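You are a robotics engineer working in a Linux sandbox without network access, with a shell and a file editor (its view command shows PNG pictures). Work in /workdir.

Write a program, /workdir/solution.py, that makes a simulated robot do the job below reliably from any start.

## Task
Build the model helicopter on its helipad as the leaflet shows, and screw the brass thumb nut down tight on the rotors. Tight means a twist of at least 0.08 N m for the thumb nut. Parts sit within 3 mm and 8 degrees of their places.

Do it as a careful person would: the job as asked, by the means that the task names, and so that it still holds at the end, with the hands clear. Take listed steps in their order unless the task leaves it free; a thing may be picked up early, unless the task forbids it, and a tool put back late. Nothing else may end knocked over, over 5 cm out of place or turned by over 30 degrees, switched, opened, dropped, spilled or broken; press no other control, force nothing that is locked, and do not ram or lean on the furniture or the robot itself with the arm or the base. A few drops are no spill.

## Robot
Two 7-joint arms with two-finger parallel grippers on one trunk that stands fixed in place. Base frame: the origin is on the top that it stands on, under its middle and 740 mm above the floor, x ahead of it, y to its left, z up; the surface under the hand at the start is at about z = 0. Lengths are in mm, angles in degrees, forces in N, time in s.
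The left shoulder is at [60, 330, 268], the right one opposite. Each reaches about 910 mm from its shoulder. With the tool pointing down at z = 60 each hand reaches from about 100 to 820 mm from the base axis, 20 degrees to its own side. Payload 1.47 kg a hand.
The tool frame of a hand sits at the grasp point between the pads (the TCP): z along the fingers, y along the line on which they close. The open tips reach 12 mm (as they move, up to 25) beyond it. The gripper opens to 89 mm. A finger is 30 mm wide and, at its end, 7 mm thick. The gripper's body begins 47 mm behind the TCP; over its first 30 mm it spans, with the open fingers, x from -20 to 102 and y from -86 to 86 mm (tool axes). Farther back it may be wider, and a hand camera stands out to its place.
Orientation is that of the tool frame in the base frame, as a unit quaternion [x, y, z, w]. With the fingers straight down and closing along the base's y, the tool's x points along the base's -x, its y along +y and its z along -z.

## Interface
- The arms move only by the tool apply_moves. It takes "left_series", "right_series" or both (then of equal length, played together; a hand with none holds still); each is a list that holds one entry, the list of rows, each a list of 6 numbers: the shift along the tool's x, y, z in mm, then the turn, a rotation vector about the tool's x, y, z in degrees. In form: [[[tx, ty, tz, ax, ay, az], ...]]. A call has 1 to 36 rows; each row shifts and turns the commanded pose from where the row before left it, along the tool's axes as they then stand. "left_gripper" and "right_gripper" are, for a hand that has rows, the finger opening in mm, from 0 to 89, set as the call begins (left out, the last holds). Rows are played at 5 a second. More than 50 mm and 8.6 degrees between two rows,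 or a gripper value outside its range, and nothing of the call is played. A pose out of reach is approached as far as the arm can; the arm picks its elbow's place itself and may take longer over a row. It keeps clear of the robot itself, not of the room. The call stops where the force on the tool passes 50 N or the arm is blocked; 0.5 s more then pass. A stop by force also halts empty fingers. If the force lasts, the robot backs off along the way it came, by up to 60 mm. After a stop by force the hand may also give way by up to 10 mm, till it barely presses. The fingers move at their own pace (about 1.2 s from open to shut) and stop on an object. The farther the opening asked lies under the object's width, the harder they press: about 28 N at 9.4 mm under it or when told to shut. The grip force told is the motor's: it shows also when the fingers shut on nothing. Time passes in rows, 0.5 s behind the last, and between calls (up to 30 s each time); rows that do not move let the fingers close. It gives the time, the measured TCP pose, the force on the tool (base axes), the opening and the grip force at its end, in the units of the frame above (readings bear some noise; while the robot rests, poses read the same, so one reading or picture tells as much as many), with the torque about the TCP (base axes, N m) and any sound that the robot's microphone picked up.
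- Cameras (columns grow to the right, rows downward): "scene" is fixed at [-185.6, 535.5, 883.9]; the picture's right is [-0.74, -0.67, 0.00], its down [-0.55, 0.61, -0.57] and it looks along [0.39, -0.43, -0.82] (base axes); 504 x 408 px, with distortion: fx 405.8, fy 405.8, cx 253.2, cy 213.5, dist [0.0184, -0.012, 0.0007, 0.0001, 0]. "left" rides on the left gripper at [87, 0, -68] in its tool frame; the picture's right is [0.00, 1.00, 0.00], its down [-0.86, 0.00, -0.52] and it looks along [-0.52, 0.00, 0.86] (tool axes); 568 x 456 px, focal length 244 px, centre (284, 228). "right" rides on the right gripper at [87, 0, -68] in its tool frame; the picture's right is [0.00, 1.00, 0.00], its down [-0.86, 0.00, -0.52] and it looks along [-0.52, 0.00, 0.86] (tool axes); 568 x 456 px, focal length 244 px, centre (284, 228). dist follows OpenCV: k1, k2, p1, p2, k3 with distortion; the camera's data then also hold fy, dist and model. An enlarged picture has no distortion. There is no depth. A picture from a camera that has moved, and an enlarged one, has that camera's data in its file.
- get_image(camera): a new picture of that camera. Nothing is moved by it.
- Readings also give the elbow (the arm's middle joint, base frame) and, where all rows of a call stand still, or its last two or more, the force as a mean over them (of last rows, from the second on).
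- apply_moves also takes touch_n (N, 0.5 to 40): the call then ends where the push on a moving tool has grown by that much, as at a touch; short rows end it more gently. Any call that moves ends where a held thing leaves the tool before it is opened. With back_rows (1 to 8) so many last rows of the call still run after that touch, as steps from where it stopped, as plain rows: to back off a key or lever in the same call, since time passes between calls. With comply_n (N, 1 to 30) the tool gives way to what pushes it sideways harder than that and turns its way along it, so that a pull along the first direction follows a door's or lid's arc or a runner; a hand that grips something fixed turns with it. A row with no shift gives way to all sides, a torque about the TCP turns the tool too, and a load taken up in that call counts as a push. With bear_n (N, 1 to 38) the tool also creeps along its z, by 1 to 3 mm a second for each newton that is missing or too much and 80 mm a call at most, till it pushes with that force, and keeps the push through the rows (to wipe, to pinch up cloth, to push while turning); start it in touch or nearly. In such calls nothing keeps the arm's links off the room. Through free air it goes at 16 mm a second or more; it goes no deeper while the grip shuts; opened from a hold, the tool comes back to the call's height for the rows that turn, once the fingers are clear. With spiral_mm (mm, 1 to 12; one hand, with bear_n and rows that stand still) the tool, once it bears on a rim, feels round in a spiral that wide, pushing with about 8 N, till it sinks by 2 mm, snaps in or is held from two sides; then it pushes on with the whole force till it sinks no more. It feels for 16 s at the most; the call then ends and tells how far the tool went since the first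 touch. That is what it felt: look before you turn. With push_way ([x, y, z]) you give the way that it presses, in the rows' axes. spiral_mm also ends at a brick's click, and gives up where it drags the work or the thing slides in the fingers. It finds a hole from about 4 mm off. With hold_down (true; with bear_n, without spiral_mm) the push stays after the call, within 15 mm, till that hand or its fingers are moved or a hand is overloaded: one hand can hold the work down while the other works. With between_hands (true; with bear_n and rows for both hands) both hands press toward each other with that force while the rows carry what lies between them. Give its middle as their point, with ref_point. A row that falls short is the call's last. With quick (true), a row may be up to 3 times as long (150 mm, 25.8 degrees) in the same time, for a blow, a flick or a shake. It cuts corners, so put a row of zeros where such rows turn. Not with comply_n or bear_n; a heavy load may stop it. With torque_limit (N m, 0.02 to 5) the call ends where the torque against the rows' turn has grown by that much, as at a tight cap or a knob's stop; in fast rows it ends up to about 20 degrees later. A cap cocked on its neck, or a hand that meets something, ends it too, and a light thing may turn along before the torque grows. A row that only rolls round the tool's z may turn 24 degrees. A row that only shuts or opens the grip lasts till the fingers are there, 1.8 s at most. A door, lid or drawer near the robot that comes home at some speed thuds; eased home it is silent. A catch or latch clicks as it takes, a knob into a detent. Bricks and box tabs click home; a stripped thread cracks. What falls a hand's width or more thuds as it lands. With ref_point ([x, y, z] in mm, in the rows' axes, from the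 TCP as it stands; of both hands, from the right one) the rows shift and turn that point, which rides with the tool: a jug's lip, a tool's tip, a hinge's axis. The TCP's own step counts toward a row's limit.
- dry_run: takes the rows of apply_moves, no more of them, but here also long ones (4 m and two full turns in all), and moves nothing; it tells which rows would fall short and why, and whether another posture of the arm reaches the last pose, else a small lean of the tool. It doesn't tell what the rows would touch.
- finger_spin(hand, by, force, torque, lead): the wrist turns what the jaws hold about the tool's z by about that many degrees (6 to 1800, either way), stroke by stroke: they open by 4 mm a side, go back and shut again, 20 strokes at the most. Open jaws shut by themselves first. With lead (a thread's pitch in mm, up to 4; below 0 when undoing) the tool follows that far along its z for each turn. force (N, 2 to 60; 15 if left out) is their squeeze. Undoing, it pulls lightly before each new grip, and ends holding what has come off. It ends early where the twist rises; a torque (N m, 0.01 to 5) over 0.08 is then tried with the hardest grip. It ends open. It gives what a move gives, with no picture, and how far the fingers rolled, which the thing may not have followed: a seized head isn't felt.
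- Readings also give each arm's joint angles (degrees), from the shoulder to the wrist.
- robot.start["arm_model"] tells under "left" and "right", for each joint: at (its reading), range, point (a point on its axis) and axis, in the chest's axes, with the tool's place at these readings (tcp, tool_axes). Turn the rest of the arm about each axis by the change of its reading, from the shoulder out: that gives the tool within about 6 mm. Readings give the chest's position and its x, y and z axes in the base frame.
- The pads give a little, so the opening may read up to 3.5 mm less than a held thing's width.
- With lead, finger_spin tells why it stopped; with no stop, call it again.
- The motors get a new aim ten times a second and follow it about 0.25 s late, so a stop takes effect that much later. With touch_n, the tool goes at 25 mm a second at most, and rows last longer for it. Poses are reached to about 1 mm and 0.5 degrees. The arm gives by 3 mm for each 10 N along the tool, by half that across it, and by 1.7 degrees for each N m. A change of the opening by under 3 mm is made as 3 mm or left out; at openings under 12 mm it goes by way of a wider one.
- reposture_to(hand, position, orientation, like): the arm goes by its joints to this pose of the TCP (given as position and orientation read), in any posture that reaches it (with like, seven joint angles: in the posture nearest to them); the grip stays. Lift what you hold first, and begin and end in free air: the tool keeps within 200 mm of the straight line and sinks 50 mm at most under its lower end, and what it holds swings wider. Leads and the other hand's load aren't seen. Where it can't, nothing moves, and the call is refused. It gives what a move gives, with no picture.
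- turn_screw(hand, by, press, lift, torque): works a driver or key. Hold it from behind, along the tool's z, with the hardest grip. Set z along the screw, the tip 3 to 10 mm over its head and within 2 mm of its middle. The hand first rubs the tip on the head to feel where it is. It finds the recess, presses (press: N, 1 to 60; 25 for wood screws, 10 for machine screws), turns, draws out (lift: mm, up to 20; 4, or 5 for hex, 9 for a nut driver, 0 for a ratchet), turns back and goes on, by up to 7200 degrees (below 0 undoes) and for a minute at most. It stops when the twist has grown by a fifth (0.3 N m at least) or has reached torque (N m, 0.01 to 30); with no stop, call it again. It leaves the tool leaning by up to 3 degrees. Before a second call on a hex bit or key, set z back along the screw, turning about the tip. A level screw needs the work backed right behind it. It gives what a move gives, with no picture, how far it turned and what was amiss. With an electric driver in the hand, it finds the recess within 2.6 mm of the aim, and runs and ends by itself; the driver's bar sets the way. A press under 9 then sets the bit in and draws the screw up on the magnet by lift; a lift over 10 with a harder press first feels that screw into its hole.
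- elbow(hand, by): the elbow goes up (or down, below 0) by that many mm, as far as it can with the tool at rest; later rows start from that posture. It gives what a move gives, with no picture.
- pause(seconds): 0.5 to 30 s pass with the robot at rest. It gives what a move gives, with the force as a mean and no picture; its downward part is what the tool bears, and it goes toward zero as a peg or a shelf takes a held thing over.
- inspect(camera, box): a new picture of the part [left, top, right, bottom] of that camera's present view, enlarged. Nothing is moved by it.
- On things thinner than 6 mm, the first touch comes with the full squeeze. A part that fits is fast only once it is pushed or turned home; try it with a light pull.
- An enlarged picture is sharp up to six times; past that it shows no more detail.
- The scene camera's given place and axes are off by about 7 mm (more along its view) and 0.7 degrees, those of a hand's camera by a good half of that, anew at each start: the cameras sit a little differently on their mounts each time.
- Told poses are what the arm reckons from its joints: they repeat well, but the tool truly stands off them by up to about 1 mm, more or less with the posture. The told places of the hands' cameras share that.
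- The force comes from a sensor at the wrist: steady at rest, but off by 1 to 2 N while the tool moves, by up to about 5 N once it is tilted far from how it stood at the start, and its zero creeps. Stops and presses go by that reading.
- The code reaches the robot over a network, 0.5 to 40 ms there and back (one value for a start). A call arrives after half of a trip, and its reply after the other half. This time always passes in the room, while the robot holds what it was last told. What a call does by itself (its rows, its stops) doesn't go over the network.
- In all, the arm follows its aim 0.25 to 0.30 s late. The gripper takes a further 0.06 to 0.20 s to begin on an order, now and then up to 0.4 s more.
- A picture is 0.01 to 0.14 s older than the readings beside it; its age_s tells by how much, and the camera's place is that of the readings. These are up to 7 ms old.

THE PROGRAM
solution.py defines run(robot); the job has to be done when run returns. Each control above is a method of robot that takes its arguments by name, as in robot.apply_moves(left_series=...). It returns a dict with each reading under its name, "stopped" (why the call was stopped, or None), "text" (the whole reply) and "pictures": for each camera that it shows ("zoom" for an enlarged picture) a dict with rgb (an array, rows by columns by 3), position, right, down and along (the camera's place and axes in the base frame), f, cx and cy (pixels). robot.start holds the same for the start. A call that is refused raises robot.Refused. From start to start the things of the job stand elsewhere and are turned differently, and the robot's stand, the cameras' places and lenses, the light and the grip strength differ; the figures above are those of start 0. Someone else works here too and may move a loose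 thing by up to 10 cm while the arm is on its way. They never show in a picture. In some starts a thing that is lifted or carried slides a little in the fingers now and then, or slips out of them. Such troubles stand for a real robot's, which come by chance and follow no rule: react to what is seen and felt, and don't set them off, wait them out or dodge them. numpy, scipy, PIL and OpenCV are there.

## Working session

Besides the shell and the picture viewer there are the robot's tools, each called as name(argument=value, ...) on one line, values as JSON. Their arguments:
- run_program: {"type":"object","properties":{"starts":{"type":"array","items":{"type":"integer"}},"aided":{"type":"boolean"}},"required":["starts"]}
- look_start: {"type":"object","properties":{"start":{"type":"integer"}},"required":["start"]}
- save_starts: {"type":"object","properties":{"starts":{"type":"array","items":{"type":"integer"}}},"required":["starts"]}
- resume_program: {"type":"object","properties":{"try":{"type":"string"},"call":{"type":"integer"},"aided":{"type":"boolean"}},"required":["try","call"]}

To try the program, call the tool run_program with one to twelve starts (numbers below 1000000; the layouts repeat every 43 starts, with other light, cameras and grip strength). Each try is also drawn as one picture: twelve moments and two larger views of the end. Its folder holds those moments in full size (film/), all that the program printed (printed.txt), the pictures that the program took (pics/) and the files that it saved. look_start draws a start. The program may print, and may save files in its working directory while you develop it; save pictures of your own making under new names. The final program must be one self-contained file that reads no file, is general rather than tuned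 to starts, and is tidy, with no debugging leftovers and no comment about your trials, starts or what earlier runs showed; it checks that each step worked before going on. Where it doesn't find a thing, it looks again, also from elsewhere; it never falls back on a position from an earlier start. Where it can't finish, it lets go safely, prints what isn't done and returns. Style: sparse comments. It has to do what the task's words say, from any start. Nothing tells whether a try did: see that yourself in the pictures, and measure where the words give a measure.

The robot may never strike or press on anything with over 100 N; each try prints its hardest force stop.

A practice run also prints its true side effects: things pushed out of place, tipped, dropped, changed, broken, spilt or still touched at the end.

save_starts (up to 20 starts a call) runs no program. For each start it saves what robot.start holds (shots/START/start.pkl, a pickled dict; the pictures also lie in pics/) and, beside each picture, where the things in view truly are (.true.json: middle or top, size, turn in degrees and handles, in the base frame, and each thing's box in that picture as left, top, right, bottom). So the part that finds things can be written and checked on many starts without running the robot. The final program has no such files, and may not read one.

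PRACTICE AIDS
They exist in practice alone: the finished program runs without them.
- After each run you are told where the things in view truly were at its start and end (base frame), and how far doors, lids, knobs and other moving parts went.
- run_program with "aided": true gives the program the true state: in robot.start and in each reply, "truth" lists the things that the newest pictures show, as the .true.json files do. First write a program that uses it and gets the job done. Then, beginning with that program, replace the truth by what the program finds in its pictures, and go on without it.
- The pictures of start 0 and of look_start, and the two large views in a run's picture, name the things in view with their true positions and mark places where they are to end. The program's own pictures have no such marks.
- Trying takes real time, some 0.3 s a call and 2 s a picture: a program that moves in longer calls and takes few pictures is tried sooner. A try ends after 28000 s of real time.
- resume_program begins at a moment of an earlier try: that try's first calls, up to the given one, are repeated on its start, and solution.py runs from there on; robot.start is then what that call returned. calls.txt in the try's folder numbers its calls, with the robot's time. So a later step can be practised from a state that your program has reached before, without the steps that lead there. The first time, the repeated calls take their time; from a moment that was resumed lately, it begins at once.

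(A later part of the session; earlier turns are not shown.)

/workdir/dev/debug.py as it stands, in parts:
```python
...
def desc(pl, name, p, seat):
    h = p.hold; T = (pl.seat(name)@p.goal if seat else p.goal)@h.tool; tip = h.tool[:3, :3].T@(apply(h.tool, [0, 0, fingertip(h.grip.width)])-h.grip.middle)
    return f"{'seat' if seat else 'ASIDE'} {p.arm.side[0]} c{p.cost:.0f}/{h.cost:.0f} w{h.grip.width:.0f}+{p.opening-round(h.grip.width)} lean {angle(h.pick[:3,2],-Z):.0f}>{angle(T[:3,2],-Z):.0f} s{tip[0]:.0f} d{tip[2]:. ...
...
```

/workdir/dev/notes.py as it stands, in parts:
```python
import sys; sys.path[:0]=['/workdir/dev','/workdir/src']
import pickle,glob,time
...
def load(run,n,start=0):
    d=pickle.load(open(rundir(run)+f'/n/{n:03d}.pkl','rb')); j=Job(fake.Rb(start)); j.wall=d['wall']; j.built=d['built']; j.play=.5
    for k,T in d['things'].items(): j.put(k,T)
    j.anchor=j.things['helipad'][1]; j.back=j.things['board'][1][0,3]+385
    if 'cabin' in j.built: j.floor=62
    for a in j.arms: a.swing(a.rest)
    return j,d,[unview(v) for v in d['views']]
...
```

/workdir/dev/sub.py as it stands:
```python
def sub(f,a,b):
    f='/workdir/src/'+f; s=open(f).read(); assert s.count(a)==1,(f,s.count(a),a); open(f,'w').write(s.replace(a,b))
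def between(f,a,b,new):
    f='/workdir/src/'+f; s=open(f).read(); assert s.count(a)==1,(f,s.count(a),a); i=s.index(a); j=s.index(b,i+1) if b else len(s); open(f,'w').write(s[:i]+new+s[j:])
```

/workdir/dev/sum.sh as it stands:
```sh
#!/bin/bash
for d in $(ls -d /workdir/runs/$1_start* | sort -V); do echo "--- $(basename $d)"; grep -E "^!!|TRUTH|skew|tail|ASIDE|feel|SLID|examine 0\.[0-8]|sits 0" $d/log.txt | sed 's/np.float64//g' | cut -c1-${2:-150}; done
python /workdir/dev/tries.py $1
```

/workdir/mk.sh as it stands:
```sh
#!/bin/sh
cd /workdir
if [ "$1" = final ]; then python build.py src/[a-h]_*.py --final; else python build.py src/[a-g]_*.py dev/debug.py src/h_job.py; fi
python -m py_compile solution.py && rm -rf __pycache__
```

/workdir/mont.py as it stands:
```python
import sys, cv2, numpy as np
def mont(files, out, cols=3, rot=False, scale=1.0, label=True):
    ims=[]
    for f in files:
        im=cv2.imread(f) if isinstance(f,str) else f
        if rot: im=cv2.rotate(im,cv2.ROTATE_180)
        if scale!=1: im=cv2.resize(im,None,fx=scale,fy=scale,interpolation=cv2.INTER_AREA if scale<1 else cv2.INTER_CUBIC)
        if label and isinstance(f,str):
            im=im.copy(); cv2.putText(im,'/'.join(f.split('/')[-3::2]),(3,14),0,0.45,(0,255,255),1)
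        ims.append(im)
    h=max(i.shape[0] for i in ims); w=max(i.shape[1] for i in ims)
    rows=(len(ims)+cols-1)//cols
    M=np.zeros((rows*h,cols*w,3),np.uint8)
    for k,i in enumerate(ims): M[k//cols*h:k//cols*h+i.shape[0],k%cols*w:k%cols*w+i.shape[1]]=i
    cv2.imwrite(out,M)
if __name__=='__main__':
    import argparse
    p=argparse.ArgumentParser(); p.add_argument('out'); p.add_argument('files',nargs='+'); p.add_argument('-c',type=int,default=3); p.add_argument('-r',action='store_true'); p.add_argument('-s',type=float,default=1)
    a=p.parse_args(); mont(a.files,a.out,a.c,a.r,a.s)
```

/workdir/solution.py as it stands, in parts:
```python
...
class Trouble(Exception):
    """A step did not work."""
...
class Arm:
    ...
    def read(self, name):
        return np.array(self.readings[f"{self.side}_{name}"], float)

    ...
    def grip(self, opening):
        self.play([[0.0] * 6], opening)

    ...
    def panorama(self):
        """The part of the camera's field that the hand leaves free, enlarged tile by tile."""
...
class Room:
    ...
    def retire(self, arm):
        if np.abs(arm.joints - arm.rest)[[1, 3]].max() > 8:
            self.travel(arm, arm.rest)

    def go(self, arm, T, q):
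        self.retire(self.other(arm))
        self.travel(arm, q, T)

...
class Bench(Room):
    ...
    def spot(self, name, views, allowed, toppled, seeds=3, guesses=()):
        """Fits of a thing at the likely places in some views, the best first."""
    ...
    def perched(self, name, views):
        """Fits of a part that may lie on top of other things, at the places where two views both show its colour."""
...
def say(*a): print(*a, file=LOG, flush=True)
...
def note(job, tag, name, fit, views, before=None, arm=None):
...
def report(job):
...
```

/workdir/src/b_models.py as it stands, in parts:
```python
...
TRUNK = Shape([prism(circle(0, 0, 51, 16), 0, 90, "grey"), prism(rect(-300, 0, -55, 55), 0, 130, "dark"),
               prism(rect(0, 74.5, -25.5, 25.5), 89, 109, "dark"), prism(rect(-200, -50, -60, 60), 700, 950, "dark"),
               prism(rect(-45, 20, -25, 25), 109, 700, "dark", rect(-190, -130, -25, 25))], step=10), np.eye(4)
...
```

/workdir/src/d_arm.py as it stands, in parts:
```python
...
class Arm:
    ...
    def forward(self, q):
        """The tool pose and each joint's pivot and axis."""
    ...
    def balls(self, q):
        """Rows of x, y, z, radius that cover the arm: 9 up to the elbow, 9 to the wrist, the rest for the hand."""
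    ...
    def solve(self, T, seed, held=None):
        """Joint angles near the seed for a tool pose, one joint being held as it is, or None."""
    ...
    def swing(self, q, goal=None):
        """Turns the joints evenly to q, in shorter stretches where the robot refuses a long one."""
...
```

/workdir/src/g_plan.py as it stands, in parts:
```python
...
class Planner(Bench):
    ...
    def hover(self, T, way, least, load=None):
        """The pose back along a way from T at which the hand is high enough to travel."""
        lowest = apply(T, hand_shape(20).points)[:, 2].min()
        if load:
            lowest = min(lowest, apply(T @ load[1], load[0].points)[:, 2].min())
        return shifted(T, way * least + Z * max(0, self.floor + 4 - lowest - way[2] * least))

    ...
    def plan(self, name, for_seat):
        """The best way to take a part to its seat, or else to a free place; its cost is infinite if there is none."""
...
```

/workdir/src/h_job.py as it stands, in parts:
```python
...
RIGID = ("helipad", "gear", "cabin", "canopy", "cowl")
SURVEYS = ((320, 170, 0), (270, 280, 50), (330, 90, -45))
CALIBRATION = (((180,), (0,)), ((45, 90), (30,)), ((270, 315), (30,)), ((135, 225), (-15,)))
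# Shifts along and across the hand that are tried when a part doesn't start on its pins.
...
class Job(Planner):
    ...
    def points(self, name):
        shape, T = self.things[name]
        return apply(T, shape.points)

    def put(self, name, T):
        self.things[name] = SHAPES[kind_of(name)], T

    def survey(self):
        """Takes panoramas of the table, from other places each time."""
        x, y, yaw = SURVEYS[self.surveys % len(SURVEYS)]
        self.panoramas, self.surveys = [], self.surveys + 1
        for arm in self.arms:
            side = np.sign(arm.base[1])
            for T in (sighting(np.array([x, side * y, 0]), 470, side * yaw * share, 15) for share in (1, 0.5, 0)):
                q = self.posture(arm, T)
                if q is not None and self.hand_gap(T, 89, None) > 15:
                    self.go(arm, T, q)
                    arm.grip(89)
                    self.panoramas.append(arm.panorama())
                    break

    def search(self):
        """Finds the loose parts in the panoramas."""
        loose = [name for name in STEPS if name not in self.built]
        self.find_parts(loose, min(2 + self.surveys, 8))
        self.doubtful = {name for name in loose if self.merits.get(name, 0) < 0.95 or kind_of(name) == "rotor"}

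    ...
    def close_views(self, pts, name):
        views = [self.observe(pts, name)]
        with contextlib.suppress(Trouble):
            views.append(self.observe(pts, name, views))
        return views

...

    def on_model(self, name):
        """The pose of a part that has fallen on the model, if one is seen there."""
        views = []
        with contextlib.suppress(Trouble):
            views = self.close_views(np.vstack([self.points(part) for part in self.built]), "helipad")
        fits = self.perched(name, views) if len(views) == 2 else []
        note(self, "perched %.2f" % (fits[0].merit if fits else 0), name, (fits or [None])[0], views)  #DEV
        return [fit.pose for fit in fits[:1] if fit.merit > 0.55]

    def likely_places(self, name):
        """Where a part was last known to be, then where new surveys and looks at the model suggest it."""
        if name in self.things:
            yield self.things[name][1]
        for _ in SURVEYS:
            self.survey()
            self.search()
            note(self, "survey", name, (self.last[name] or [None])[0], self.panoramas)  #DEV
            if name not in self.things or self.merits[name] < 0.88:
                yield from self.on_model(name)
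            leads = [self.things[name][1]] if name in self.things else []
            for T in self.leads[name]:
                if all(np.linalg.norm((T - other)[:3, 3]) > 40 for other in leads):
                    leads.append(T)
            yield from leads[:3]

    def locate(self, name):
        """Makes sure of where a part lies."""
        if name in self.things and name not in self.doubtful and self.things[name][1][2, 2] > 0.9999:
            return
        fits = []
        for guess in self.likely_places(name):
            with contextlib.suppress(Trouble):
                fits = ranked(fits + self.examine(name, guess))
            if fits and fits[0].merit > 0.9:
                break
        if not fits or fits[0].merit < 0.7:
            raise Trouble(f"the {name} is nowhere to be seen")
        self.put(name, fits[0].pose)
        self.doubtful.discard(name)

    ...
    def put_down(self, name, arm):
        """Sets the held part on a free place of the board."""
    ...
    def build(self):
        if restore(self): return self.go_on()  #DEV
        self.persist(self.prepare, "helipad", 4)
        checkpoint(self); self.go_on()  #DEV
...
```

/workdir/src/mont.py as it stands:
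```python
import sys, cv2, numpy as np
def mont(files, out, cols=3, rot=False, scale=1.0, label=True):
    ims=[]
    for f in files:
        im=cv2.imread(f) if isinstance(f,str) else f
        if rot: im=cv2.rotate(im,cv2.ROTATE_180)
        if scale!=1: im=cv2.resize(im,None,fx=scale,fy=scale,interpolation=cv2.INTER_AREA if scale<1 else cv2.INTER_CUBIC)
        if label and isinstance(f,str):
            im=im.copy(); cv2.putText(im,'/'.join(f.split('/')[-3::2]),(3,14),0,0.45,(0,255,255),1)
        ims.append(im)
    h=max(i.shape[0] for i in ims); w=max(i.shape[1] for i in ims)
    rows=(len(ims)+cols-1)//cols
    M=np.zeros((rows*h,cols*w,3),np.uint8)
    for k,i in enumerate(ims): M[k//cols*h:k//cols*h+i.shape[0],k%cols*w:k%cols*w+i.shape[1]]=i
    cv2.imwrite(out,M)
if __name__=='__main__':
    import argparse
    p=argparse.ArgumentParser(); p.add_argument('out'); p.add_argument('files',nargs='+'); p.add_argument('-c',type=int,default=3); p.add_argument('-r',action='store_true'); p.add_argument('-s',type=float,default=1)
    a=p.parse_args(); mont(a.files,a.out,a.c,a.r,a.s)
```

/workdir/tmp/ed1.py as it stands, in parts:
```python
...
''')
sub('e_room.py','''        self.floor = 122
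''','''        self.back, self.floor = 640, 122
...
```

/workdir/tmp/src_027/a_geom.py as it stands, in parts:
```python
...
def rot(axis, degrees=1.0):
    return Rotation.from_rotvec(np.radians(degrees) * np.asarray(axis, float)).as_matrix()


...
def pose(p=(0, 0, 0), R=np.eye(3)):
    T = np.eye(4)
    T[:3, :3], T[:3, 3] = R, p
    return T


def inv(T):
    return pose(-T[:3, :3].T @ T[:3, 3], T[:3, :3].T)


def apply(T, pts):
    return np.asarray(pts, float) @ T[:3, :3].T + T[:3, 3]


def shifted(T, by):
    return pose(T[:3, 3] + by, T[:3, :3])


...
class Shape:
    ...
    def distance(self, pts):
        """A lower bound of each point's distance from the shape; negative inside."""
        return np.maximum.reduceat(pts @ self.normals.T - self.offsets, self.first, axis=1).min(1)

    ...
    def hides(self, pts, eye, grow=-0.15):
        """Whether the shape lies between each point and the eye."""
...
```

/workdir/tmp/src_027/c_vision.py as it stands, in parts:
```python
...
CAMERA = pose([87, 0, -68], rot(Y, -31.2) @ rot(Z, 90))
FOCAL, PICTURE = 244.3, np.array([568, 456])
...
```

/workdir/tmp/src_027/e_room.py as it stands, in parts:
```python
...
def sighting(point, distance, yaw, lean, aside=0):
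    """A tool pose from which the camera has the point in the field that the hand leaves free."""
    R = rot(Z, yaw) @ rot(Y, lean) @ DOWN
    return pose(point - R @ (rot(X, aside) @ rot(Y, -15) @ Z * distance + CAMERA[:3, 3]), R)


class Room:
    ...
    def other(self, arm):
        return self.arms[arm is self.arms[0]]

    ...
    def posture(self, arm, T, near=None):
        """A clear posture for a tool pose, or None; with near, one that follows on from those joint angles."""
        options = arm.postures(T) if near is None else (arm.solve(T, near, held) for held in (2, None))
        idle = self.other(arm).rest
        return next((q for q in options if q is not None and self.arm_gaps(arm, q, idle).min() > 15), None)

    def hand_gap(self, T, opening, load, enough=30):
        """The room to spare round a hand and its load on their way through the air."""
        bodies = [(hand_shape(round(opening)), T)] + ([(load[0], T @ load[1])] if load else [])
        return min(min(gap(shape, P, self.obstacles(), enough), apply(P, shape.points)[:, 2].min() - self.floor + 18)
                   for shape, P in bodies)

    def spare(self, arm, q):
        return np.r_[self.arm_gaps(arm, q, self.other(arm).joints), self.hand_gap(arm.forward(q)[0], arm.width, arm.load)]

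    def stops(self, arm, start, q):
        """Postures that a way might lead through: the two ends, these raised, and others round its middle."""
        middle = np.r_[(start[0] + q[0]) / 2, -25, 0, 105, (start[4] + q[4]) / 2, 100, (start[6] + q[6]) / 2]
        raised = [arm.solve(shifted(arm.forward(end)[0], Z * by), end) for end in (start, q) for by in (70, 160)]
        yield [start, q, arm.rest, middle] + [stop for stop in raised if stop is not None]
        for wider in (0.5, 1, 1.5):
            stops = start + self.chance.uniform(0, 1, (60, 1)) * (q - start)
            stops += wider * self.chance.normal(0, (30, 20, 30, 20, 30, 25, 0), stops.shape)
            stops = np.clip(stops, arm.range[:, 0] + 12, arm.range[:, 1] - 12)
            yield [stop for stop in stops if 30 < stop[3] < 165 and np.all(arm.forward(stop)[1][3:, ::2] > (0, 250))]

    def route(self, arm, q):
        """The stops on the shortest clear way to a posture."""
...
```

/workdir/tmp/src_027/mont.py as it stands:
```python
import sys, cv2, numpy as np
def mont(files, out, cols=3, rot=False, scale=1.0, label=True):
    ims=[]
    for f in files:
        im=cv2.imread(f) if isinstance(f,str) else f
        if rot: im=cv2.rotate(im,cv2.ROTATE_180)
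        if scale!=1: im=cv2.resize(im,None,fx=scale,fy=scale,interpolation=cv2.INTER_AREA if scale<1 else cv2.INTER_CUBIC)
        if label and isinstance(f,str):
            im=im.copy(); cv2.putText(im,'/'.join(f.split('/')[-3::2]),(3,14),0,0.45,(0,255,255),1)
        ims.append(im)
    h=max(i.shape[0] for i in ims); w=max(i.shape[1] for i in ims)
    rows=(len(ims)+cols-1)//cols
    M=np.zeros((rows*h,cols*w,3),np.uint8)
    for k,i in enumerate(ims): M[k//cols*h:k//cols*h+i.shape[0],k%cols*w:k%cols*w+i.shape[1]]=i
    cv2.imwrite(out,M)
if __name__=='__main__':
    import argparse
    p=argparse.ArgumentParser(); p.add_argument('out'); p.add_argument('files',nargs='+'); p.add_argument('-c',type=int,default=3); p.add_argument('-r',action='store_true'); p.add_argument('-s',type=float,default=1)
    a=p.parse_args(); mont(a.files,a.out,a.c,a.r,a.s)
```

```bash
cd /workdir; for s in 87 90 91; do echo "--- $s"; grep -h "DROP\|ABORT\|perched\|survey\|examine\|TRUTH\|!!\|ASIDE\|crowded\|^dry" runs/051_start$s/log.txt | sed 's/np.float64//g; s/array//g; s/ c0\.[0-9]* n[0-9]*//; s/\[0\.[0-9]*, 0\.[0-9]*\] //' | grep -v "on purpose" | cut -c1-120; done
```

```text
--- 87
!! the right arm was stopped: stopped (right hand): the held thing left the tool; the commanded pose is now the measured
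#6 examine 1.05 gear s0.82 at [286.  -41.4  25. ] tilt 21
DROP cabin [ -5. -13.   0.] [(([121., -16.,  78.]), 14)] 195.9
#21 examine 0.55 cabin s0.35 at [ 204.3 -120.2   93.9] tilt 28
#22 survey cabin s0.64 at [194.2 -87.5  54.7] tilt 123
#23 perched 0.57 cabin s0.39 at [ 203.6 -121.2   88.9] tilt 22
#24 examine 1.10 cabin s0.88 at [ 199.6 -115.9   87. ] tilt 14
#34 examine 1.17 boom s0.91 at [351.5 297.   20. ] tilt 0
DROP boom [ 5. 15.  0.] [(([  7., 146.,   8.]), 175)] 365.6
#40 examine 0.31 boom s0.13 at [221.8  76.1  38.4] tilt 0
#41 survey boom s0.85 at [361.6  -1.8  16.4] tilt 175
#42 examine 1.14 boom s0.88 at [362.1  -1.6  16.4] tilt 175
crowded by second rotor 3 164.34816844301452 161.15424519048972
== boom ASIDE l c164/41 w21+16 lean 25>76 s-0 d3.8 at [361.5  -2.3  28.4] 434.9
#46 examine 0.86 boom s0.69 at [389.  -24.9  21.2] tilt 175
#47 survey boom s0.85 at [386.5 -31.6  20. ] tilt 0
#48 examine 1.18 boom s0.91 at [387.5 -30.7  20. ] tilt 0
DROP canopy [ 17. -22.   0.] [(([250.,  98.,  13.]), 0)] 592.3
#63 examine -0.03 canopy s0.22 at [ 234.3 -111.2   39.4] tilt 0
#64 survey canopy s0.85 at [ 312.9 -246.5   20.5] tilt 0
#65 examine 1.11 canopy s0.88 at [ 313.1 -246.9   20.5] tilt 0
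== canopy ASIDE l c43/5 w34+16 lean 0>0 s-4 d4.5 at [ 313.  -246.9    8. ] 638.2
#69 examine 1.07 canopy s0.81 at [353.6  53.4  20.5] tilt 0
DROP cowl [-4. -6.  0.] [(([ 152., -269.,    0.]), 180)] 737.7
#84 examine 0.64 cowl s0.43 at [179.9 -29.1  56. ] tilt 78
#85 survey cowl s0.45 at [ 256.3 -104.8   54. ] tilt 59
#86 perched 0.56 cowl s0.33 at [167.7 -98.2  52.7] tilt 90
#87 examine 0.45 cowl s0.33 at [ 179.7 -102.5   53.3] tilt 57
#88 examine 0.53 cowl s0.36 at [ 241.3 -107.2   34.6] tilt 0
#89 survey cowl s0.40 at [263.1 -80.9  53.3] tilt 96
#90 perched 0.26 cowl s0.36 at [180.3 -97.2  34.7] tilt 0
#91 examine 0.51 cowl s0.38 at [260.4 -51.2  43.5] tilt 90
#92 survey cowl s0.46 at [193.4 122.2  34.4] tilt 0
#93 perched 0.24 cowl s0.77 at [217.  -60.3  68.2] tilt 27
#94 examine 0.38 cowl s0.47 at [186.4 139.9  58.3] tilt 90
#95 examine 0.51 cowl s0.34 at [247.   90.5  34.3] tilt 0
#96 examine 0.57 cowl s0.41 at [ 199.6 -110.4   34.7] tilt 0
ABORT the cowl is nowhere to be seen
TRUTH 10 gear 0.3/0; cabin 0.6/-1; canopy 0.5/0; boom 0.5/0; fin 512.6/78; cowl 301.0/94/TILT; rotor 268.4/-1; rotor 249
--- 90
DROP cabin [ 1. -9.  0.] [(([ 57., 123.,  22.]), 90)] 172.3
#15 examine 0.69 cabin s0.57 at [308.2  68.   46.5] tilt 123
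#16 survey cabin s0.80 at [341.1  15.9  30. ] tilt 90
#17 examine 1.01 cabin s0.73 at [340.7  15.1  30. ] tilt 90
== cabin ASIDE l c106/80 w64+16 lean 30>38 s0 d0.8 at [290.   36.4  30. ] 249.1
#21 examine 1.25 cabin s0.92 at [388.   -7.4  63. ] tilt 0
DROP boom [14. 33.  0.] [(([-131.,   14.,   30.]), 0)] 375.8
#36 examine 1.22 boom s0.92 at [313.3 230.9  37.9] tilt 0
#46 examine 1.11 canopy s0.91 at [ 180.8 -185.4   16.5] tilt 15
DROP canopy [-20. -17.   0.] [(([187., -54.,   3.]), 145)] 476.4
#52 examine 0.52 canopy s0.42 at [232.   -3.5  38.7] tilt 0
#53 survey canopy s0.63 at [131.2 -39.7  17.9] tilt 25
#54 examine 1.24 canopy s0.95 at [126.5 -36.8   9.2] tilt 146
== canopy ASIDE l c262/16 w42+16 lean 34>61 s-0 d4.5 at [132.3 -40.8  19.5] 528.6
#58 examine 1.12 canopy s0.85 at [360.6 -30.4  25. ] tilt 90
== canopy ASIDE r c53/23 w42+16 lean 30>23 s-0 d9.0 at [366.2 -19.2  25. ] 579.5
#62 examine 1.09 canopy s0.84 at [363.7 -19.4  20.5] tilt 0
DROP cowl [-4.  3.  0.] [(([ 102., -265.,    9.]), 90)] 687.5
#77 examine 0.48 cowl s0.39 at [179.   50.7  54.7] tilt 93
#78 survey cowl s0.34 at [231.9   1.5  33.6] tilt 0
#79 perched 0.58 cowl s0.30 at [167.6  35.   42.8] tilt 90
#80 examine 0.43 cowl s0.34 at [171.   29.5  50.9] tilt 58
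#81 examine 0.60 cowl s0.50 at [193.3  16.2  36.2] tilt 5
#82 survey cowl s0.47 at [266.8 246.9  53.2] tilt 87
#83 perched 0.60 cowl s0.31 at [169.1  39.2  42.8] tilt 90
#84 examine 0.44 cowl s0.41 at [194.1  83.4  44.5] tilt 52
#85 examine 0.50 cowl s0.42 at [216.1 217.1  38.9] tilt 27
#86 survey cowl s0.45 at [184.8  20.1  33.8] tilt 0
#87 perched 0.68 cowl s0.40 at [185.6  21.1  33.8] tilt 0
#88 examine 0.55 cowl s0.38 at [167.3  26.3  52.5] tilt 83
#89 examine 0.37 cowl s0.18 at [186.1  30.3  35.4] tilt 0
#90 examine 0.57 cowl s0.36 at [242.5  -5.3  52.3] tilt 86
ABORT the cowl is nowhere to be seen
TRUTH 10 gear 0.3/0; cabin 0.5/0; canopy 0.7/0; boom 0.6/0; fin 405.1/41; cowl 281.0/131/TILT; rotor 221.6/29; rotor 362
--- 91
DROP cabin [12. -3.  0.] [(([93., 72., 70.]), 17)] 174.8
#15 examine 1.09 cabin s0.88 at [338.9 -74.4  78.7] tilt 17
DROP boom [ 3. 30.  0.] [(([-113.,   71.,   17.]), 170)] 262.2
#30 examine 0.35 boom s0.11 at [273.3  86.4  38.2] tilt 0
#31 survey boom s0.65 at [340.8 131.   34.5] tilt 9
#32 examine 1.10 boom s0.89 at [339.7 132.1  26.5] tilt 171
crowded by second rotor 28 204.02411596864553 204.02411596864553
== boom ASIDE l c204/63 w21+16 lean 25>72 s0 d-1.5 at [341.7 132.   38.4] 325.1
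#36 examine 1.14 boom s0.90 at [313.8 293.   20. ] tilt 0
DROP canopy [-38. -29.   0.] [(([247., -41.,  18.]), 90)] 454.7
#53 examine 0.48 canopy s0.56 at [288.6 -98.2  47.8] tilt 33
#54 survey canopy s0.86 at [ 223.1 -228.5   26.3] tilt 90
#55 examine 1.05 canopy s0.81 at [ 223.6 -228.5   26.3] tilt 90
== canopy ASIDE l c59/14 w34+16 lean 22>33 s0 d9.0 at [ 217.3 -239.3   26.3] 526.3
!! the left arm was stopped: stopped (left hand): the held thing left the tool; the commanded pose is now the measured o
#59 examine 1.11 canopy s0.84 at [ 237.5 -269.7   20.5] tilt 0
DROP cowl [-7. 14.  0.] [(([ -96., -268.,   -1.]), 0)] 626.8
#74 examine 0.41 cowl s0.35 at [220.8 -13.8  37.9] tilt 10
#75 survey cowl s0.40 at [313.6  93.8  43.4] tilt 90
#76 perched 0.41 cowl s0.24 at [242.4 121.9  52.4] tilt 54
#77 examine 0.53 cowl s0.39 at [301.1 118.8  34.6] tilt 0
#78 survey cowl s0.44 at [243.6 135.6  34.9] tilt 0
#79 perched 0.20 cowl s0.68 at [293.1   4.5  34.2] tilt 0
#80 examine 0.42 cowl s0.34 at [231.1 125.3  40. ] tilt 12
#81 survey cowl s0.78 at [ -2.6 117.6   8. ] tilt 0
#82 perched 0.53 cowl s0.35 at [232.9 141.6  52.8] tilt 90
#83 examine 1.22 cowl s0.94 at [ -1.5 117.1   8. ] tilt 0
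!! the right arm has no posture for that
#84 examine 1.21 cowl s0.92 at [ -1.2 116.9   8. ] tilt 0
!! no clear way for the right arm
#85 examine 1.15 cowl s0.88 at [ -1.4 117.1   8. ] tilt 0
!! no clear way for the left arm
#86 examine 1.14 cowl s0.87 at [ -1.4 116.2   8. ] tilt 0
#96 examine 1.10 fin s0.85 at [ 294.6 -397.9    6. ] tilt 101
== fin ASIDE r c136/79 w30+16 lean 31>51 s-4 d-0.8 at [ 296.5 -381.8    9.1] 1001.6
!! the right arm was stopped: stopped (right hand): the held thing left the tool; the commanded pose is now the measured
#100 examine 0.33 fin s0.32 at [469.8 -98.6  25.1] tilt 10
#101 survey fin s0.78 at [435.2  -3.6  14. ] tilt 101
#102 examine 1.08 fin s0.84 at [435.6  -3.7  14. ] tilt 101
== fin ASIDE l c124/55 w30+16 lean 11>71 s4 d0.7 at [441.8  11.3  17.1] 1096.0
#106 examine 1.17 fin s0.93 at [306.3 328.4  24.5] tilt 0
DROP fin [2. 0. 0.] [(([-170.,  119.,    9.]), 134)] 1177.9
#113 examine 0.27 fin s0.27 at [269.  125.4  43.5] tilt 4
#114 survey fin s0.89 at [386.5 188.1  17.2] tilt 134
#115 examine 1.15 fin s0.91 at [386.9 188.3  17.2] tilt 134
crowded by second rotor 34 101.87026390775497 96.51913310722551
== fin ASIDE l c102/38 w14+16 lean 34>56 s-0 d1.5 at [377.2 181.4  28.6] 1243.4
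#119 examine 1.21 fin s0.94 at [309.2 326.5  24.5] tilt 0
#134 examine 1.11 rotor s0.85 at [ 389.2 -199.5   15. ] tilt 0
#144 examine 0.74 spacer s0.47 at [ 278.5 -107.4   34.4] tilt 94
#145 survey spacer s0.75 at [177.5 -16.1   7.9] tilt 90
#146 examine 0.99 spacer s0.79 at [178.1 -15.2   7.9] tilt 90
== spacer ASIDE r c90/9 w16+16 lean 12>64 s4 d1.5 at [184.  -14.1   7.9] 1444.3
#150 examine 0.96 spacer s0.74 at [ 344.9 -291.8   14. ] tilt 0
DROP spacer [-25.  22.   0.] [(([   8., -130.,   -2.]), 90)] 1528.8
#156 examine 0.60 spacer s0.31 at [221.8  29.6  35. ] tilt 93
#157 survey spacer s0.76 at [ 269.  -106.3   35.5] tilt 82
#158 examine 0.67 spacer s0.34 at [ 257.8 -108.1   34.7] tilt 90
#159 examine 1.01 spacer s0.80 at [137.   11.7   7.9] tilt 90
== spacer ASIDE r c81/12 w16+16 lean 7>51 s8 d0.8 at [131.6  14.2   7.9] 1608.0
#163 examine 1.01 spacer s0.80 at [ 403.2 -153.5   14. ] tilt 0
#173 examine 1.10 second rotor s0.83 at [382.3  62.6  15. ] tilt 0
#183 examine 1.16 nut s0.92 at [ 481.3 -259.6    9.6] tilt 41
!! the right arm was stopped: stopped (right hand): the held thing left the tool; the commanded pose is now the measured
#189 examine 1.03 nut s0.87 at [352.4 -65.5  14.5] tilt 0
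TRUTH 10 gear 0.2/0; cabin 1.0/0; canopy 0.2/0; boom 1.2/0; fin 0.8/-1; cowl 1.0/-1; d rotor 0.6/0; rotor 1.0/-1; spacer
```

```bash
cd /workdir; cat > tmp/r2.py <<'E'
import sys; sys.path.insert(0,'/workdir/dev')
from notes import *
j,d,views=load('051_start87',85)
print(j.wall,j.back)
for x,y in ((-53,-145),(-34,123),(-100,200),(-80,-450),(-150,-150),(-20,-90)):
    j.put('cowl',pose((x,y,0),rot(Z,20)))
    t=time.time(); p=j.plan('cowl',False); print(x,y,np.isfinite(p.cost) and desc(j,'cowl',p,False),round(time.time()-t))
j.things.pop('cowl')
pts=np.array([(x,y,8) for x in range(-120,121,30) for y in range(-560,561,40)],float)
pts=pts[np.min([s.distance(apply(inv(T),pts)) for s,T in [TRUNK]+j.plinths],0)>10]
def cover(arm,T,q):
    eye=T@CAMERA; c=apply(inv(eye),pts); u=c[:,:2]/c[:,2:]*FOCAL+PICTURE/2
    ok=(c[:,2]>0)&(u[:,0]>5)&(u[:,0]<563)&(u[:,1]>5)&(u[:,1]<285)&(c[:,2]<700)
    e=eye[:3,3]; balls=np.vstack([arm.balls(q)[:18],j.other(arm).balls(j.other(arm).rest)])
    t=np.clip((balls[:,:3]-e)@(pts-e).T/np.sum((pts-e)**2,1),0,1)
    ok&=~(np.linalg.norm(e+t[...,None]*(pts-e)-balls[:,None,:3],axis=2)<balls[:,3:]).any(0)
    for s,P in [TRUNK]+j.plinths: ok&=~s.hides(apply(inv(P),pts),apply(inv(P),e))
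    return ok
def survey(x,y,yaw,lean=15):
    tot=np.zeros(len(pts),bool); n=0
    for arm in j.arms:
        side=np.sign(arm.base[1])
        T=sighting(np.array([x,side*y,0]),470,side*yaw,lean); q=j.posture(arm,T)
        if q is not None and j.hand_gap(T,89,None)>15: tot|=cover(arm,T,q); n+=1
    return tot,n
def show(ok):
    for x in range(120,-121,-30): print('%5d'%x,''.join((lambda k:' ' if not len(k) else '#' if ok[k[0]] else '.')(np.flatnonzero((pts[:,0]==x)&(pts[:,1]==y))) for y in range(560,-561,-40)))
old=np.any([survey(*s)[0] for s in SURVEYS],0); show(old)
res=[]
for s in itertools.product((0,60,120,180),(60,140,220,450),(-180,-135,-90,-45,45,90,135),(15,-10)):
    ok,n=survey(*s)
    if n: res.append(((ok|old).sum(),ok.sum(),n,s,ok))
res.sort(key=lambda r:-r[0])
for r in res[:8]: print(r[:4])
show(res[0][4]|old)
E
python tmp/r2.py
```

```text
595.3941077052042 668.7012917057684
-53 -145 ASIDE r c52/8 w34+16 lean 10>10 s-0 d6.0 at [ -53. -145.    0.] 1
-34 123 ASIDE r c66/40 w34+16 lean 30>25 s0 d0.8 at [-34. 123.   0.] 2
-100 200 ASIDE l c35/20 w34+16 lean 20>18 s-0 d3.7 at [-100.  200.    0.] 1
-80 -450 ASIDE r c42/20 w34+16 lean 20>18 s-0 d3.7 at [ -80. -450.    0.] 1
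-150 -150 ASIDE r c18/2 w34+16 lean 0>0 s0 d6.0 at [-150. -150.    0.] 1
-20 -90 ASIDE r c89/26 w52+16 lean 20>20 s-0 d3.7 at [-20. -90.   0.] 2
  120 ####    #############    ####
   90 ####    ###.......###    ####
   60 ####     ##... ...##     ####
   30 ###.    ##...   ...##    .###
    0 ###.    .....   .....    .###
  -30 ###... ......   ...... ...###
  -60 ###..........   ..........###
  -90 ##...........   ...........##
 -120 ##...........   ...........##
(np.int64(195), np.int64(176), 2, (0, 220, 45, -10))
(np.int64(194), np.int64(154), 2, (0, 60, -45, -10))
(np.int64(191), np.int64(155), 2, (0, 140, -180, 15))
(np.int64(191), np.int64(154), 2, (0, 220, 90, -10))
(np.int64(191), np.int64(166), 2, (60, 220, 45, -10))
(np.int64(188), np.int64(133), 2, (0, 60, 45, 15))
(np.int64(188), np.int64(132), 2, (0, 220, 90, 15))
(np.int64(188), np.int64(136), 2, (60, 140, -180, 15))
  120 ####    #############    ####
   90 ####    ######.######    ####
   60 ####     ##### #####     ####
   30 ###.    #####   #####    .###
    0 ####    #####   #####    ####
  -30 ###### ######   ###### ######
  -60 #############   #############
  -90 #############   #############
 -120 #############   #############
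```

```bash
cd /workdir; python - <<'E'
import sys,re; sys.path.insert(0,'dev')
from sub import sub
sub('h_job.py','''SURVEYS = ((320, 170, 0), (270, 280, 50), (330, 90, -45))
''','''# Where the left camera aims for a panorama (x, y, yaw and lean); the right one mirrors it.
SURVEYS, BEHIND = ((320, 170, 0, 15), (270, 280, 50, 15), (330, 90, -45, 15)), (0, 220, 45, -10)
''')
sub('h_job.py','''    def survey(self):
        """Takes panoramas of the table, from other places each time."""
        x, y, yaw = SURVEYS[self.surveys % len(SURVEYS)]
        self.panoramas, self.surveys = [], self.surveys + 1
        for arm in self.arms:
            side = np.sign(arm.base[1])
            for T in (sighting(np.array([x, side * y, 0]), 470, side * yaw * share, 15) for share in (1, 0.5, 0)):
                q = self.posture(arm, T)
                if q is not None and self.hand_gap(T, 89, None) > 15:
                    self.go(arm, T, q)
                    arm.grip(89)
                    self.panoramas.append(arm.panorama())
                    break
''','''    def overlook(self, x, y, yaw, lean):
        """A panorama from each arm that can get there."""
        views = []
        for arm in self.arms:
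            side = np.sign(arm.base[1])
            for T in (sighting(np.array([x, side * y, 0]), 470, side * yaw * share, lean) for share in (1, 0.5, 0)):
                q = self.posture(arm, T)
                if q is not None and self.hand_gap(T, 89, None) > 15:
                    with contextlib.suppress(NoWay):
                        self.go(arm, T, q)
                        arm.grip(89)
                        views.append(arm.panorama())
                        break
        return views

    def survey(self):
        """Takes panoramas of the table, from other places each time."""
        self.surveys += 1
        self.panoramas = self.overlook(*SURVEYS[(self.surveys - 1) % len(SURVEYS)])
''')
s=open('src/h_job.py').read()
a=s.index('    def on_model(self'); b=s.index('    def locate(self')
s=s[:a]+'''    def on_model(self, name):
        """Fits of a part that may have fallen on the model."""
        views = self.close_views(np.vstack([self.points(part) for part in self.built]), "helipad")
        fits = self.perched(name, views) if len(views) == 2 else []
        note(self, "perched %.2f" % (fits[0].merit if fits else 0), name, (fits or [None])[0], views)  #DEV
        return fits

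    def behind(self, name):
        """Fits of a part that may have rolled back between the arms."""
        return self.spot(name, self.overlook(*BEHIND), lambda pts: np.abs(pts[..., 0]) < 140, True, 4)

    def likely_places(self, name):
        """Where a part was last known to be, then where new looks all round suggest it."""
        if name in self.things:
            yield self.things[name][1]
        for _ in SURVEYS:
            self.survey()
            self.search()
            note(self, "survey", name, (self.last[name] or [None])[0], self.panoramas)  #DEV
            leads = [self.things[name][1]] if name in self.things else []
            for T in self.leads[name]:
                if all(np.linalg.norm((T - other)[:3, 3]) > 40 for other in leads):
                    leads.append(T)
            yield from leads[:3]
            for look in self.on_model, self.behind:
                with contextlib.suppress(Trouble):
                    yield from [fit.pose for fit in look(name)[:1] if fit.merit > 0.55]

'''+s[b:]
open('src/h_job.py','w').write(s)
E
cat > tmp/probe_behind.py <<'E'
class Abort(Exception): pass
class Dropper(Job):
    done = set()
    def mount(self, name, arm, symmetry):
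        if name not in self.done and name in ("cowl",):
            self.done = self.done | {name}
            side = np.sign(arm.base[1]); spots = self.free_spots
            self.free_spots = lambda name: [np.array([-50, side * 150, 0.]), np.array([-70, side * 170, 0.])]
            self.put_down(name, arm); del self.free_spots
            say("HIDDEN", self.things[name][1][:3, 3]); self.put(name, pose((400, 0, 8)))
            self.retire(arm)
            raise Trouble("hidden on purpose")
        return super().mount(name, arm, symmetry)
    def add(self, name):
        if name == "fin": raise Abort
        try:
            return super().add(name)
        except Trouble as t:
            self.fails = getattr(self, "fails", 0) + 1
            if "nowhere" in str(t) or "no way to take" in str(t) or self.fails > 6:
                say("ABORT", t); raise Abort
            raise
def run(robot):
    job = Dropper(robot)
    try: job.build()
    except (Abort, Trouble) as t: print("ended", t, job.built[-1])
    report(job)
E
./mk.sh && cat tmp/probe_behind.py >> solution.py
```

```text
(no output)
```

run_program(starts=[93], aided=true)

```text
start 93: the program ran to its end; ended at 367 s after 269 calls; force stops 0; side effects: engine cowl is still touched; picture: runs/052_start93/film.png
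truly, at the start (base frame, mm): helipad middle [183.0, -39.0, 35.0], turned 84.0 degrees; landing gear middle [223.0, 172.0, 16.0], turned -86.0 degrees; cabin middle [252.0, 267.0, 63.0], turned 170.0 degrees; canopy middle [301.0, -429.0, 16.0], turned -156.0 degrees; tail boom middle [424.0, 313.0, 20.0], turned -152.0 degrees; tail fin middle [212.0, -367.0, 25.0], turned -40.0 degrees; engine cowl middle [458.0, -268.0, 16.0], turned 73.0 degrees; rotor middle [407.0, -36.0, 15.0], turned -123.0 degrees; rotor middle [406.0, -263.0, 15.0], turned -86.0 degrees; rotor spacer middle [332.0, 112.0, 14.0], turned -143.0 degrees; thumb nut middle [470.0, -191.0, 15.0], turned 174.0 degrees; helicopter leaflet middle [608.0, -65.0, 133.0], turned -92.0 degrees; helicopter project board middle [326.0, -27.0, 6.0], turned -86.0 degrees
truly, at the end (base frame, mm): helipad middle [183.0, -39.0, 35.0], turned 84.0 degrees; landing gear middle [189.0, 10.0, 32.0], turned -96.0 degrees; cabin middle [182.0, 13.0, 95.0], turned 85.0 degrees; canopy middle [190.0, 60.0, 69.0], turned 85.0 degrees; tail boom middle [174.0, -88.0, 74.0], turned 84.0 degrees; tail fin middle [212.0, -367.0, 25.0], turned -40.0 degrees; engine cowl middle [458.0, -268.0, 169.0], turned 73.0 degrees; rotor middle [407.0, -36.0, 15.0], turned -123.0 degrees; rotor middle [406.0, -263.0, 15.0], turned -86.0 degrees; rotor spacer middle [332.0, 112.0, 14.0], turned -143.0 degrees; thumb nut middle [470.0, -191.0, 15.0], turned 174.0 degrees; helicopter leaflet middle [608.0, -65.0, 133.0], turned -92.0 degrees; helicopter project board middle [326.0, -27.0, 6.0], turned -86.0 degrees
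no clear way for the right arm; trying again
no clear way for the right arm; trying again
no clear way for the right arm; trying again
no clear way for the right arm; trying again
no clear way for the right arm; trying again
no clear way for the right arm; trying again
no clear way for the right arm; trying again
no clear way for the right arm; trying again
no clear way for the right arm; trying again
no clear way for the right arm; trying again
no clear way for the right arm; trying again
no clear way for the right arm; trying again
no clear way for the right arm; trying again
no clear way for the right arm; trying again
no clear way for the right arm; trying again
no clear way for the right arm; trying again
no clear way for the right arm; trying again
no clear way for the right arm; trying again
no clear way for the right arm; trying again
no clear way for the right arm; trying again
ended the cowl could not be got right canopy
```

```bash
cd /workdir; cat dev/fake.py | head -60; cat > tmp/r3.py <<'E'
import sys; sys.path.insert(0,'/workdir/dev')
from notes import *
j,d,views=load('051_start87',85)
for x,y in ((-53,-145),(-34,123),(-100,200),(-80,-450),(-150,-150),(-20,-90),(0,117)):
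    j.put('cowl',pose((x,y,0),rot(Z,20))); j.setbacks=[]
    for a in j.arms: a.swing(a.rest)
    p=j.plan('cowl',False); arm=p.arm; T=p.hold.pick; top=j.hover(T,-T[:3,2],50)
    low=j.posture(arm,T); q=j.posture(arm,top,low)
    print(x,y,arm.side,q, q is not None and j.spare(arm,q))
    if q is None: continue
    t=time.time()
    try: r=j.route(arm,q); print('   route',len(r),round(time.time()-t,1))
    except NoWay as e:
        print('   ',e,round(time.time()-t,1))
        for s in np.linspace(0,1,9): print('      ',j.spare(arm,arm.joints+(q-arm.joints)*s), arm.forward(arm.joints+(q-arm.joints)*s)[0][:3,3])
E
python tmp/r3.py
```

```text
import pickle,sys,json,numpy as np
sys.path[:0]=['/workdir/src','/workdir/dev']
from d_arm import *
class Rb:
    class Refused(Exception): pass
    def __init__(s,n):
        s.start=pickle.load(open(f'/workdir/shots/{n}/start.pkl','rb')); s.rd=dict(s.start); s.n=0
        s.start['truth']=[t for c in ('scene','left','right') for t in json.load(open(f'/workdir/shots/{n}/pics/000_{c}.true.json'))['things']]
        s.arms={k:Arm(s,k,s.rd) for k in ('left','right')}
    def put(s,side,q,T,dt):
        s.rd.update({f'{side}_joint angles':list(q),f'{side}_position':T[:3,3].tolist(),f'{side}_orientation':Rotation.from_matrix(T[:3,:3]).as_quat().tolist(),'stopped':None}); s.rd['clock']+=dt; s.n+=1
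        return dict(s.rd)
    def reposture_to(s,hand,position,orientation,like):
        return s.put(hand,like,pose(position,Rotation.from_quat(orientation).as_matrix()),.7+np.abs(s.arms[hand].joints-like).max()/50)
    def apply_moves(s,**k):
        side='left' if 'left_series' in k else 'right'; a=s.arms[side]; T=a.tool; q=a.joints
        for r in k[side+'_series'][0]:
            T=T@pose(r[:3],rot(r[3:])); q2=a.solve(T,q); q=q if q2 is None else q2
        if side+'_gripper' in k: s.rd[side+'_gripper_width']=k[side+'_gripper']
        return s.put(side,q,T,.5+.2*len(k[side+'_series'][0]))
    def inspect(s,camera,box):
        C=s.arms[camera].tool@CAMERA; k=568/(box[2]-box[0])
        p=dict(rgb=np.zeros((456,568,3),np.uint8),f=FOCAL*k,cx=(284-box[0])*k,cy=(228-box[1])*k,position=C[:3,3],right=C[:3,0],down=C[:3,1],along=C[:3,2])
        return dict(pictures={'zoom':p,camera:p})
    def get_image(s,camera): return s.inspect(camera if camera!='scene' else 'left',[0,0,568,456])|({'pictures':{'scene':0}} if camera=='scene' else {})

    def pause(s,seconds): return dict(s.rd)
-53 -145 right [127.15  -1.29  10.64 145.81 166.81 -40.9  128.18] [315.93 132.08 146.02 538.96  56.44  16.64]
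    no clear way for the right arm 1.3
       [304.85 300.38 188.25 304.02 185.53  30.  ] [ 333.25 -202.58  796.76]
       [150.81 291.2  217.31 309.65 181.16  30.  ] [306.02 -22.07 783.33]
       [ 41.91 278.47 220.77 329.65 153.31  30.  ] [232.27 109.02 770.02]
       [ 41.52 263.75 216.3  367.41 108.64  30.  ] [160.75 197.76 735.57]
       [ 68.33 248.86 206.42 306.5   82.27  30.  ] [ 98.09 258.64 649.5 ]
       [ 22.04 235.47 193.02 290.03  44.74  30.  ] [ 29.12 275.11 501.89]
       [-16.79 212.3  177.85 353.73 -38.57  22.62] [-41.7  210.88 321.73]
       [157.01 187.95 162.08 507.31 -41.14 -30.97] [-81.77  55.72 167.28]
       [315.93 132.08 146.02 538.96  56.44  16.64] [ -64.16 -149.06   93.22]
-34 123 right [  85.74   19.55    0.    116.25   31.25   61.48 -133.66] [ 16.1  243.21 163.95 374.23  65.07  17.85]
   route 1 0.3
-100 200 left [146.85 -18.28   0.   157.86  -5.15  60.03  -9.81] [328.73 155.6  226.09 124.9   76.6   30.  ]
   route 2 1.2
-80 -450 right [-146.32  -23.29    0.    161.93    5.3    60.95   10.3 ] [449.39 125.68 227.18 469.23 126.37  30.  ]
   route 0 0.0
-150 -150 right [139.35 -24.57   0.   165.86  -0.01  38.71 119.36] [319.   112.45 176.64 459.13  73.76  14.43]
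    no clear way for the right arm 1.6
       [304.85 300.38 188.25 304.02 185.53  30.  ] [ 333.25 -202.58  796.76]
       [217.36 297.19 205.04 289.72 170.43  30.  ] [ 339.84 -100.93  732.09]
       [154.71 290.11 211.55 303.2  159.11  30.  ] [302.09  -1.6  652.73]
       [143.58 279.35 208.89 360.19 133.54  30.  ] [224.49  75.14 561.98]
       [146.48 265.23 203.85 441.46 104.67  30.  ] [120.66 112.83 463.87]
       [ 79.19 248.21 197.22 443.8   53.05  30.  ] [ 10.69 102.83 362.94]
       [125.84 219.08 189.87 470.35 -53.03 -24.81] [-83.03  46.57 263.95]
       [208.57 177.4  182.73 462.01  -8.37 -24.34] [-140.8   -44.26  171.71]
       [319.   112.45 176.64 459.13  73.76  14.43] [-150.04 -149.97   90.76]
-20 -90 right [  62.3   -29.2    23.44  167.25 -135.3   -28.4   -62.95] [268.96  23.55 172.52 537.19  31.67  21.16]
    no clear way for the right arm 1.5
       [304.85 300.38 188.25 304.02 185.53  30.  ] [ 333.25 -202.58  796.76]
       [284.   302.81 204.42 238.88 169.6   30.  ] [ 398.92 -182.07  777.46]
       [216.26 302.33 217.13 203.22 169.22  30.  ] [ 435.05 -129.28  757.1 ]
       [120.22 298.1  226.16 205.42 134.31  30.  ] [433.1  -41.35 722.19]
       [116.31 289.35 225.87 254.46 128.02  30.  ] [383.83  63.32 651.23]
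       [189.78 273.83 218.   350.03 108.91  30.  ] [287.33 143.98 531.41]
       [105.95 201.87 206.05 411.17  80.34  30.  ] [163.23 153.35 372.97]
       [114.42 112.99 190.66 500.16  24.18 -14.16] [ 49.77  63.83 211.47]
       [268.96  23.55 172.52 537.19  31.67  21.16] [ -11.98 -112.03   94.61]
0 117 right [  87.1    14.17    0.    122.63   23.06   53.57 -128.39] [ 28.98 238.62 172.8  391.67  68.26  15.54]
   route 1 0.1
```

```bash
cd /workdir; python - <<'E'
import sys,re; sys.path.insert(0,'dev')
from sub import sub
sub('e_room.py','''        """Postures that a way might lead through: the two ends, these raised, and others round its middle."""''','''        """Postures that a way might lead through: the two ends, these raised or slewed, and others round its middle."""''')
sub('e_room.py','''        yield [start, q, arm.rest, middle] + [stop for stop in raised if stop is not None]
''','''        raised = [stop for stop in raised if stop is not None]
        yield [start, q, arm.rest, middle] + raised
        yield [np.r_[slew, stop[1:]] for stop in [start, q] + raised for slew in np.linspace(start[0], q[0], 4)]
''')
E
python tmp/r3.py | grep -v "^       "
```

```text
-53 -145 right [127.15  -1.29  10.64 145.81 166.81 -40.9  128.18] [315.93 132.08 146.02 538.96  56.44  16.64]
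    no clear way for the right arm 2.1
-34 123 right [  85.74   19.55    0.    116.25   31.25   61.48 -133.66] [ 16.1  243.21 163.95 374.23  65.07  17.85]
   route 1 0.2
-100 200 left [146.85 -18.28   0.   157.86  -5.15  60.03  -9.81] [328.73 155.6  226.09 124.9   76.6   30.  ]
    no clear way for the left arm 2.4
-80 -450 right [-146.32  -23.29    0.    161.93    5.3    60.95   10.3 ] [449.39 125.68 227.18 469.23 126.37  30.  ]
   route 0 0.0
-150 -150 right [139.35 -24.57   0.   165.86  -0.01  38.71 119.36] [319.   112.45 176.64 459.13  73.76  14.43]
    no clear way for the right arm 2.9
-20 -90 right [  62.3   -29.2    23.44  167.25 -135.3   -28.4   -62.95] [268.96  23.55 172.52 537.19  31.67  21.16]
   route 1 0.3
0 117 right [  87.1    14.17    0.    122.63   23.06   53.57 -128.39] [ 28.98 238.62 172.8  391.67  68.26  15.54]
   route 1 0.1
```

```bash
cd /workdir; cat > tmp/r4.py <<'E'
import sys; sys.path.insert(0,'/workdir/dev')
from notes import *
j,d,views=load('051_start87',85)
for x,y in ((-53,-145),(-150,-150)):
    j.put('cowl',pose((x,y,0),rot(Z,20))); j.setbacks=[]
    for a in j.arms: a.swing(a.rest)
    p=j.plan('cowl',False); arm=p.arm; T=p.hold.pick; top=j.hover(T,-T[:3,2],50)
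    low=j.posture(arm,T); q=j.posture(arm,top,low)
    print(x,y,arm.side,q,j.spare(arm,q),arm.width)
    for by in (30,70,160):
        r=arm.solve(shifted(arm.forward(q)[0],Z*by),q); print(' raised',by,r, r is not None and j.spare(arm,r))
        if r is not None:
            for s in np.linspace(25,q[0],5): k=np.r_[s,r[1:]]; print('      ',j.spare(arm,k),arm.forward(k)[0][:3,3])
E
python tmp/r4.py
```

```text
-53 -145 right [127.15  -1.29  10.64 145.81 166.81 -40.9  128.18] [315.93 132.08 146.02 538.96  56.44  16.64] 88.8
 raised 30 None False
 raised 70 None False
 raised 160 None False
-150 -150 right [139.35 -24.57   0.   165.86  -0.01  38.71 119.36] [319.   112.45 176.64 459.13  73.76  14.43] 88.8
 raised 30 [139.35 -29.89  -0.   163.62  -0.01  46.29 119.36] [312.9  123.16 173.69 439.06  82.97  20.73]
       [446.8  123.16 173.69 284.39 148.3   30.  ] [ 310.43 -213.21  120.74]
       [317.37 123.16 173.69 374.46  82.13  25.17] [ 223.94 -107.53  120.74]
       [221.48 123.16 173.69 477.18  74.07  29.89] [ 97.43 -56.12 120.74]
       [217.23 123.16 173.69 459.83   4.52 -24.22] [-38.26 -71.52 120.74]
       [312.9  123.16 173.69 439.06  82.97  20.73] [-150.04 -149.97  120.74]
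 raised 70 [139.35 -35.08   0.   159.64  -0.    55.45 119.36] [308.24 141.95 168.76 420.14  82.97  30.  ]
       [441.7  141.95 168.76 284.39 148.33  30.  ] [ 310.43 -213.21  160.76]
       [315.21 141.95 168.76 374.46 122.14  30.  ] [ 223.94 -107.53  160.76]
       [212.54 141.95 168.76 477.18  83.91  30.  ] [ 97.43 -56.12 160.76]
       [208.17 141.95 168.76 450.99   4.52 -23.69] [-38.26 -71.52 160.76]
       [308.23 141.95 168.76 420.14  82.97  30.  ] [-150.04 -149.97  160.76]
 raised 160 [139.35 -40.3    0.   147.61  -0.    72.7  119.36] [312.62 161.07 155.58 401.91  82.97  30.  ]
       [433.85 161.07 155.58 284.4  203.67  30.  ] [ 310.42 -213.21  250.75]
       [324.44 161.07 155.58 374.47 161.63  30.  ] [ 223.94 -107.54  250.75]
       [211.86 161.07 155.58 477.19 106.05  30.  ] [ 97.43 -56.13 250.75]
       [207.48 161.07 155.58 442.48   4.53 -23.18] [-38.26 -71.53 250.75]
       [312.62 161.07 155.58 401.91  82.97  30.  ] [-150.03 -149.97  250.75]
```

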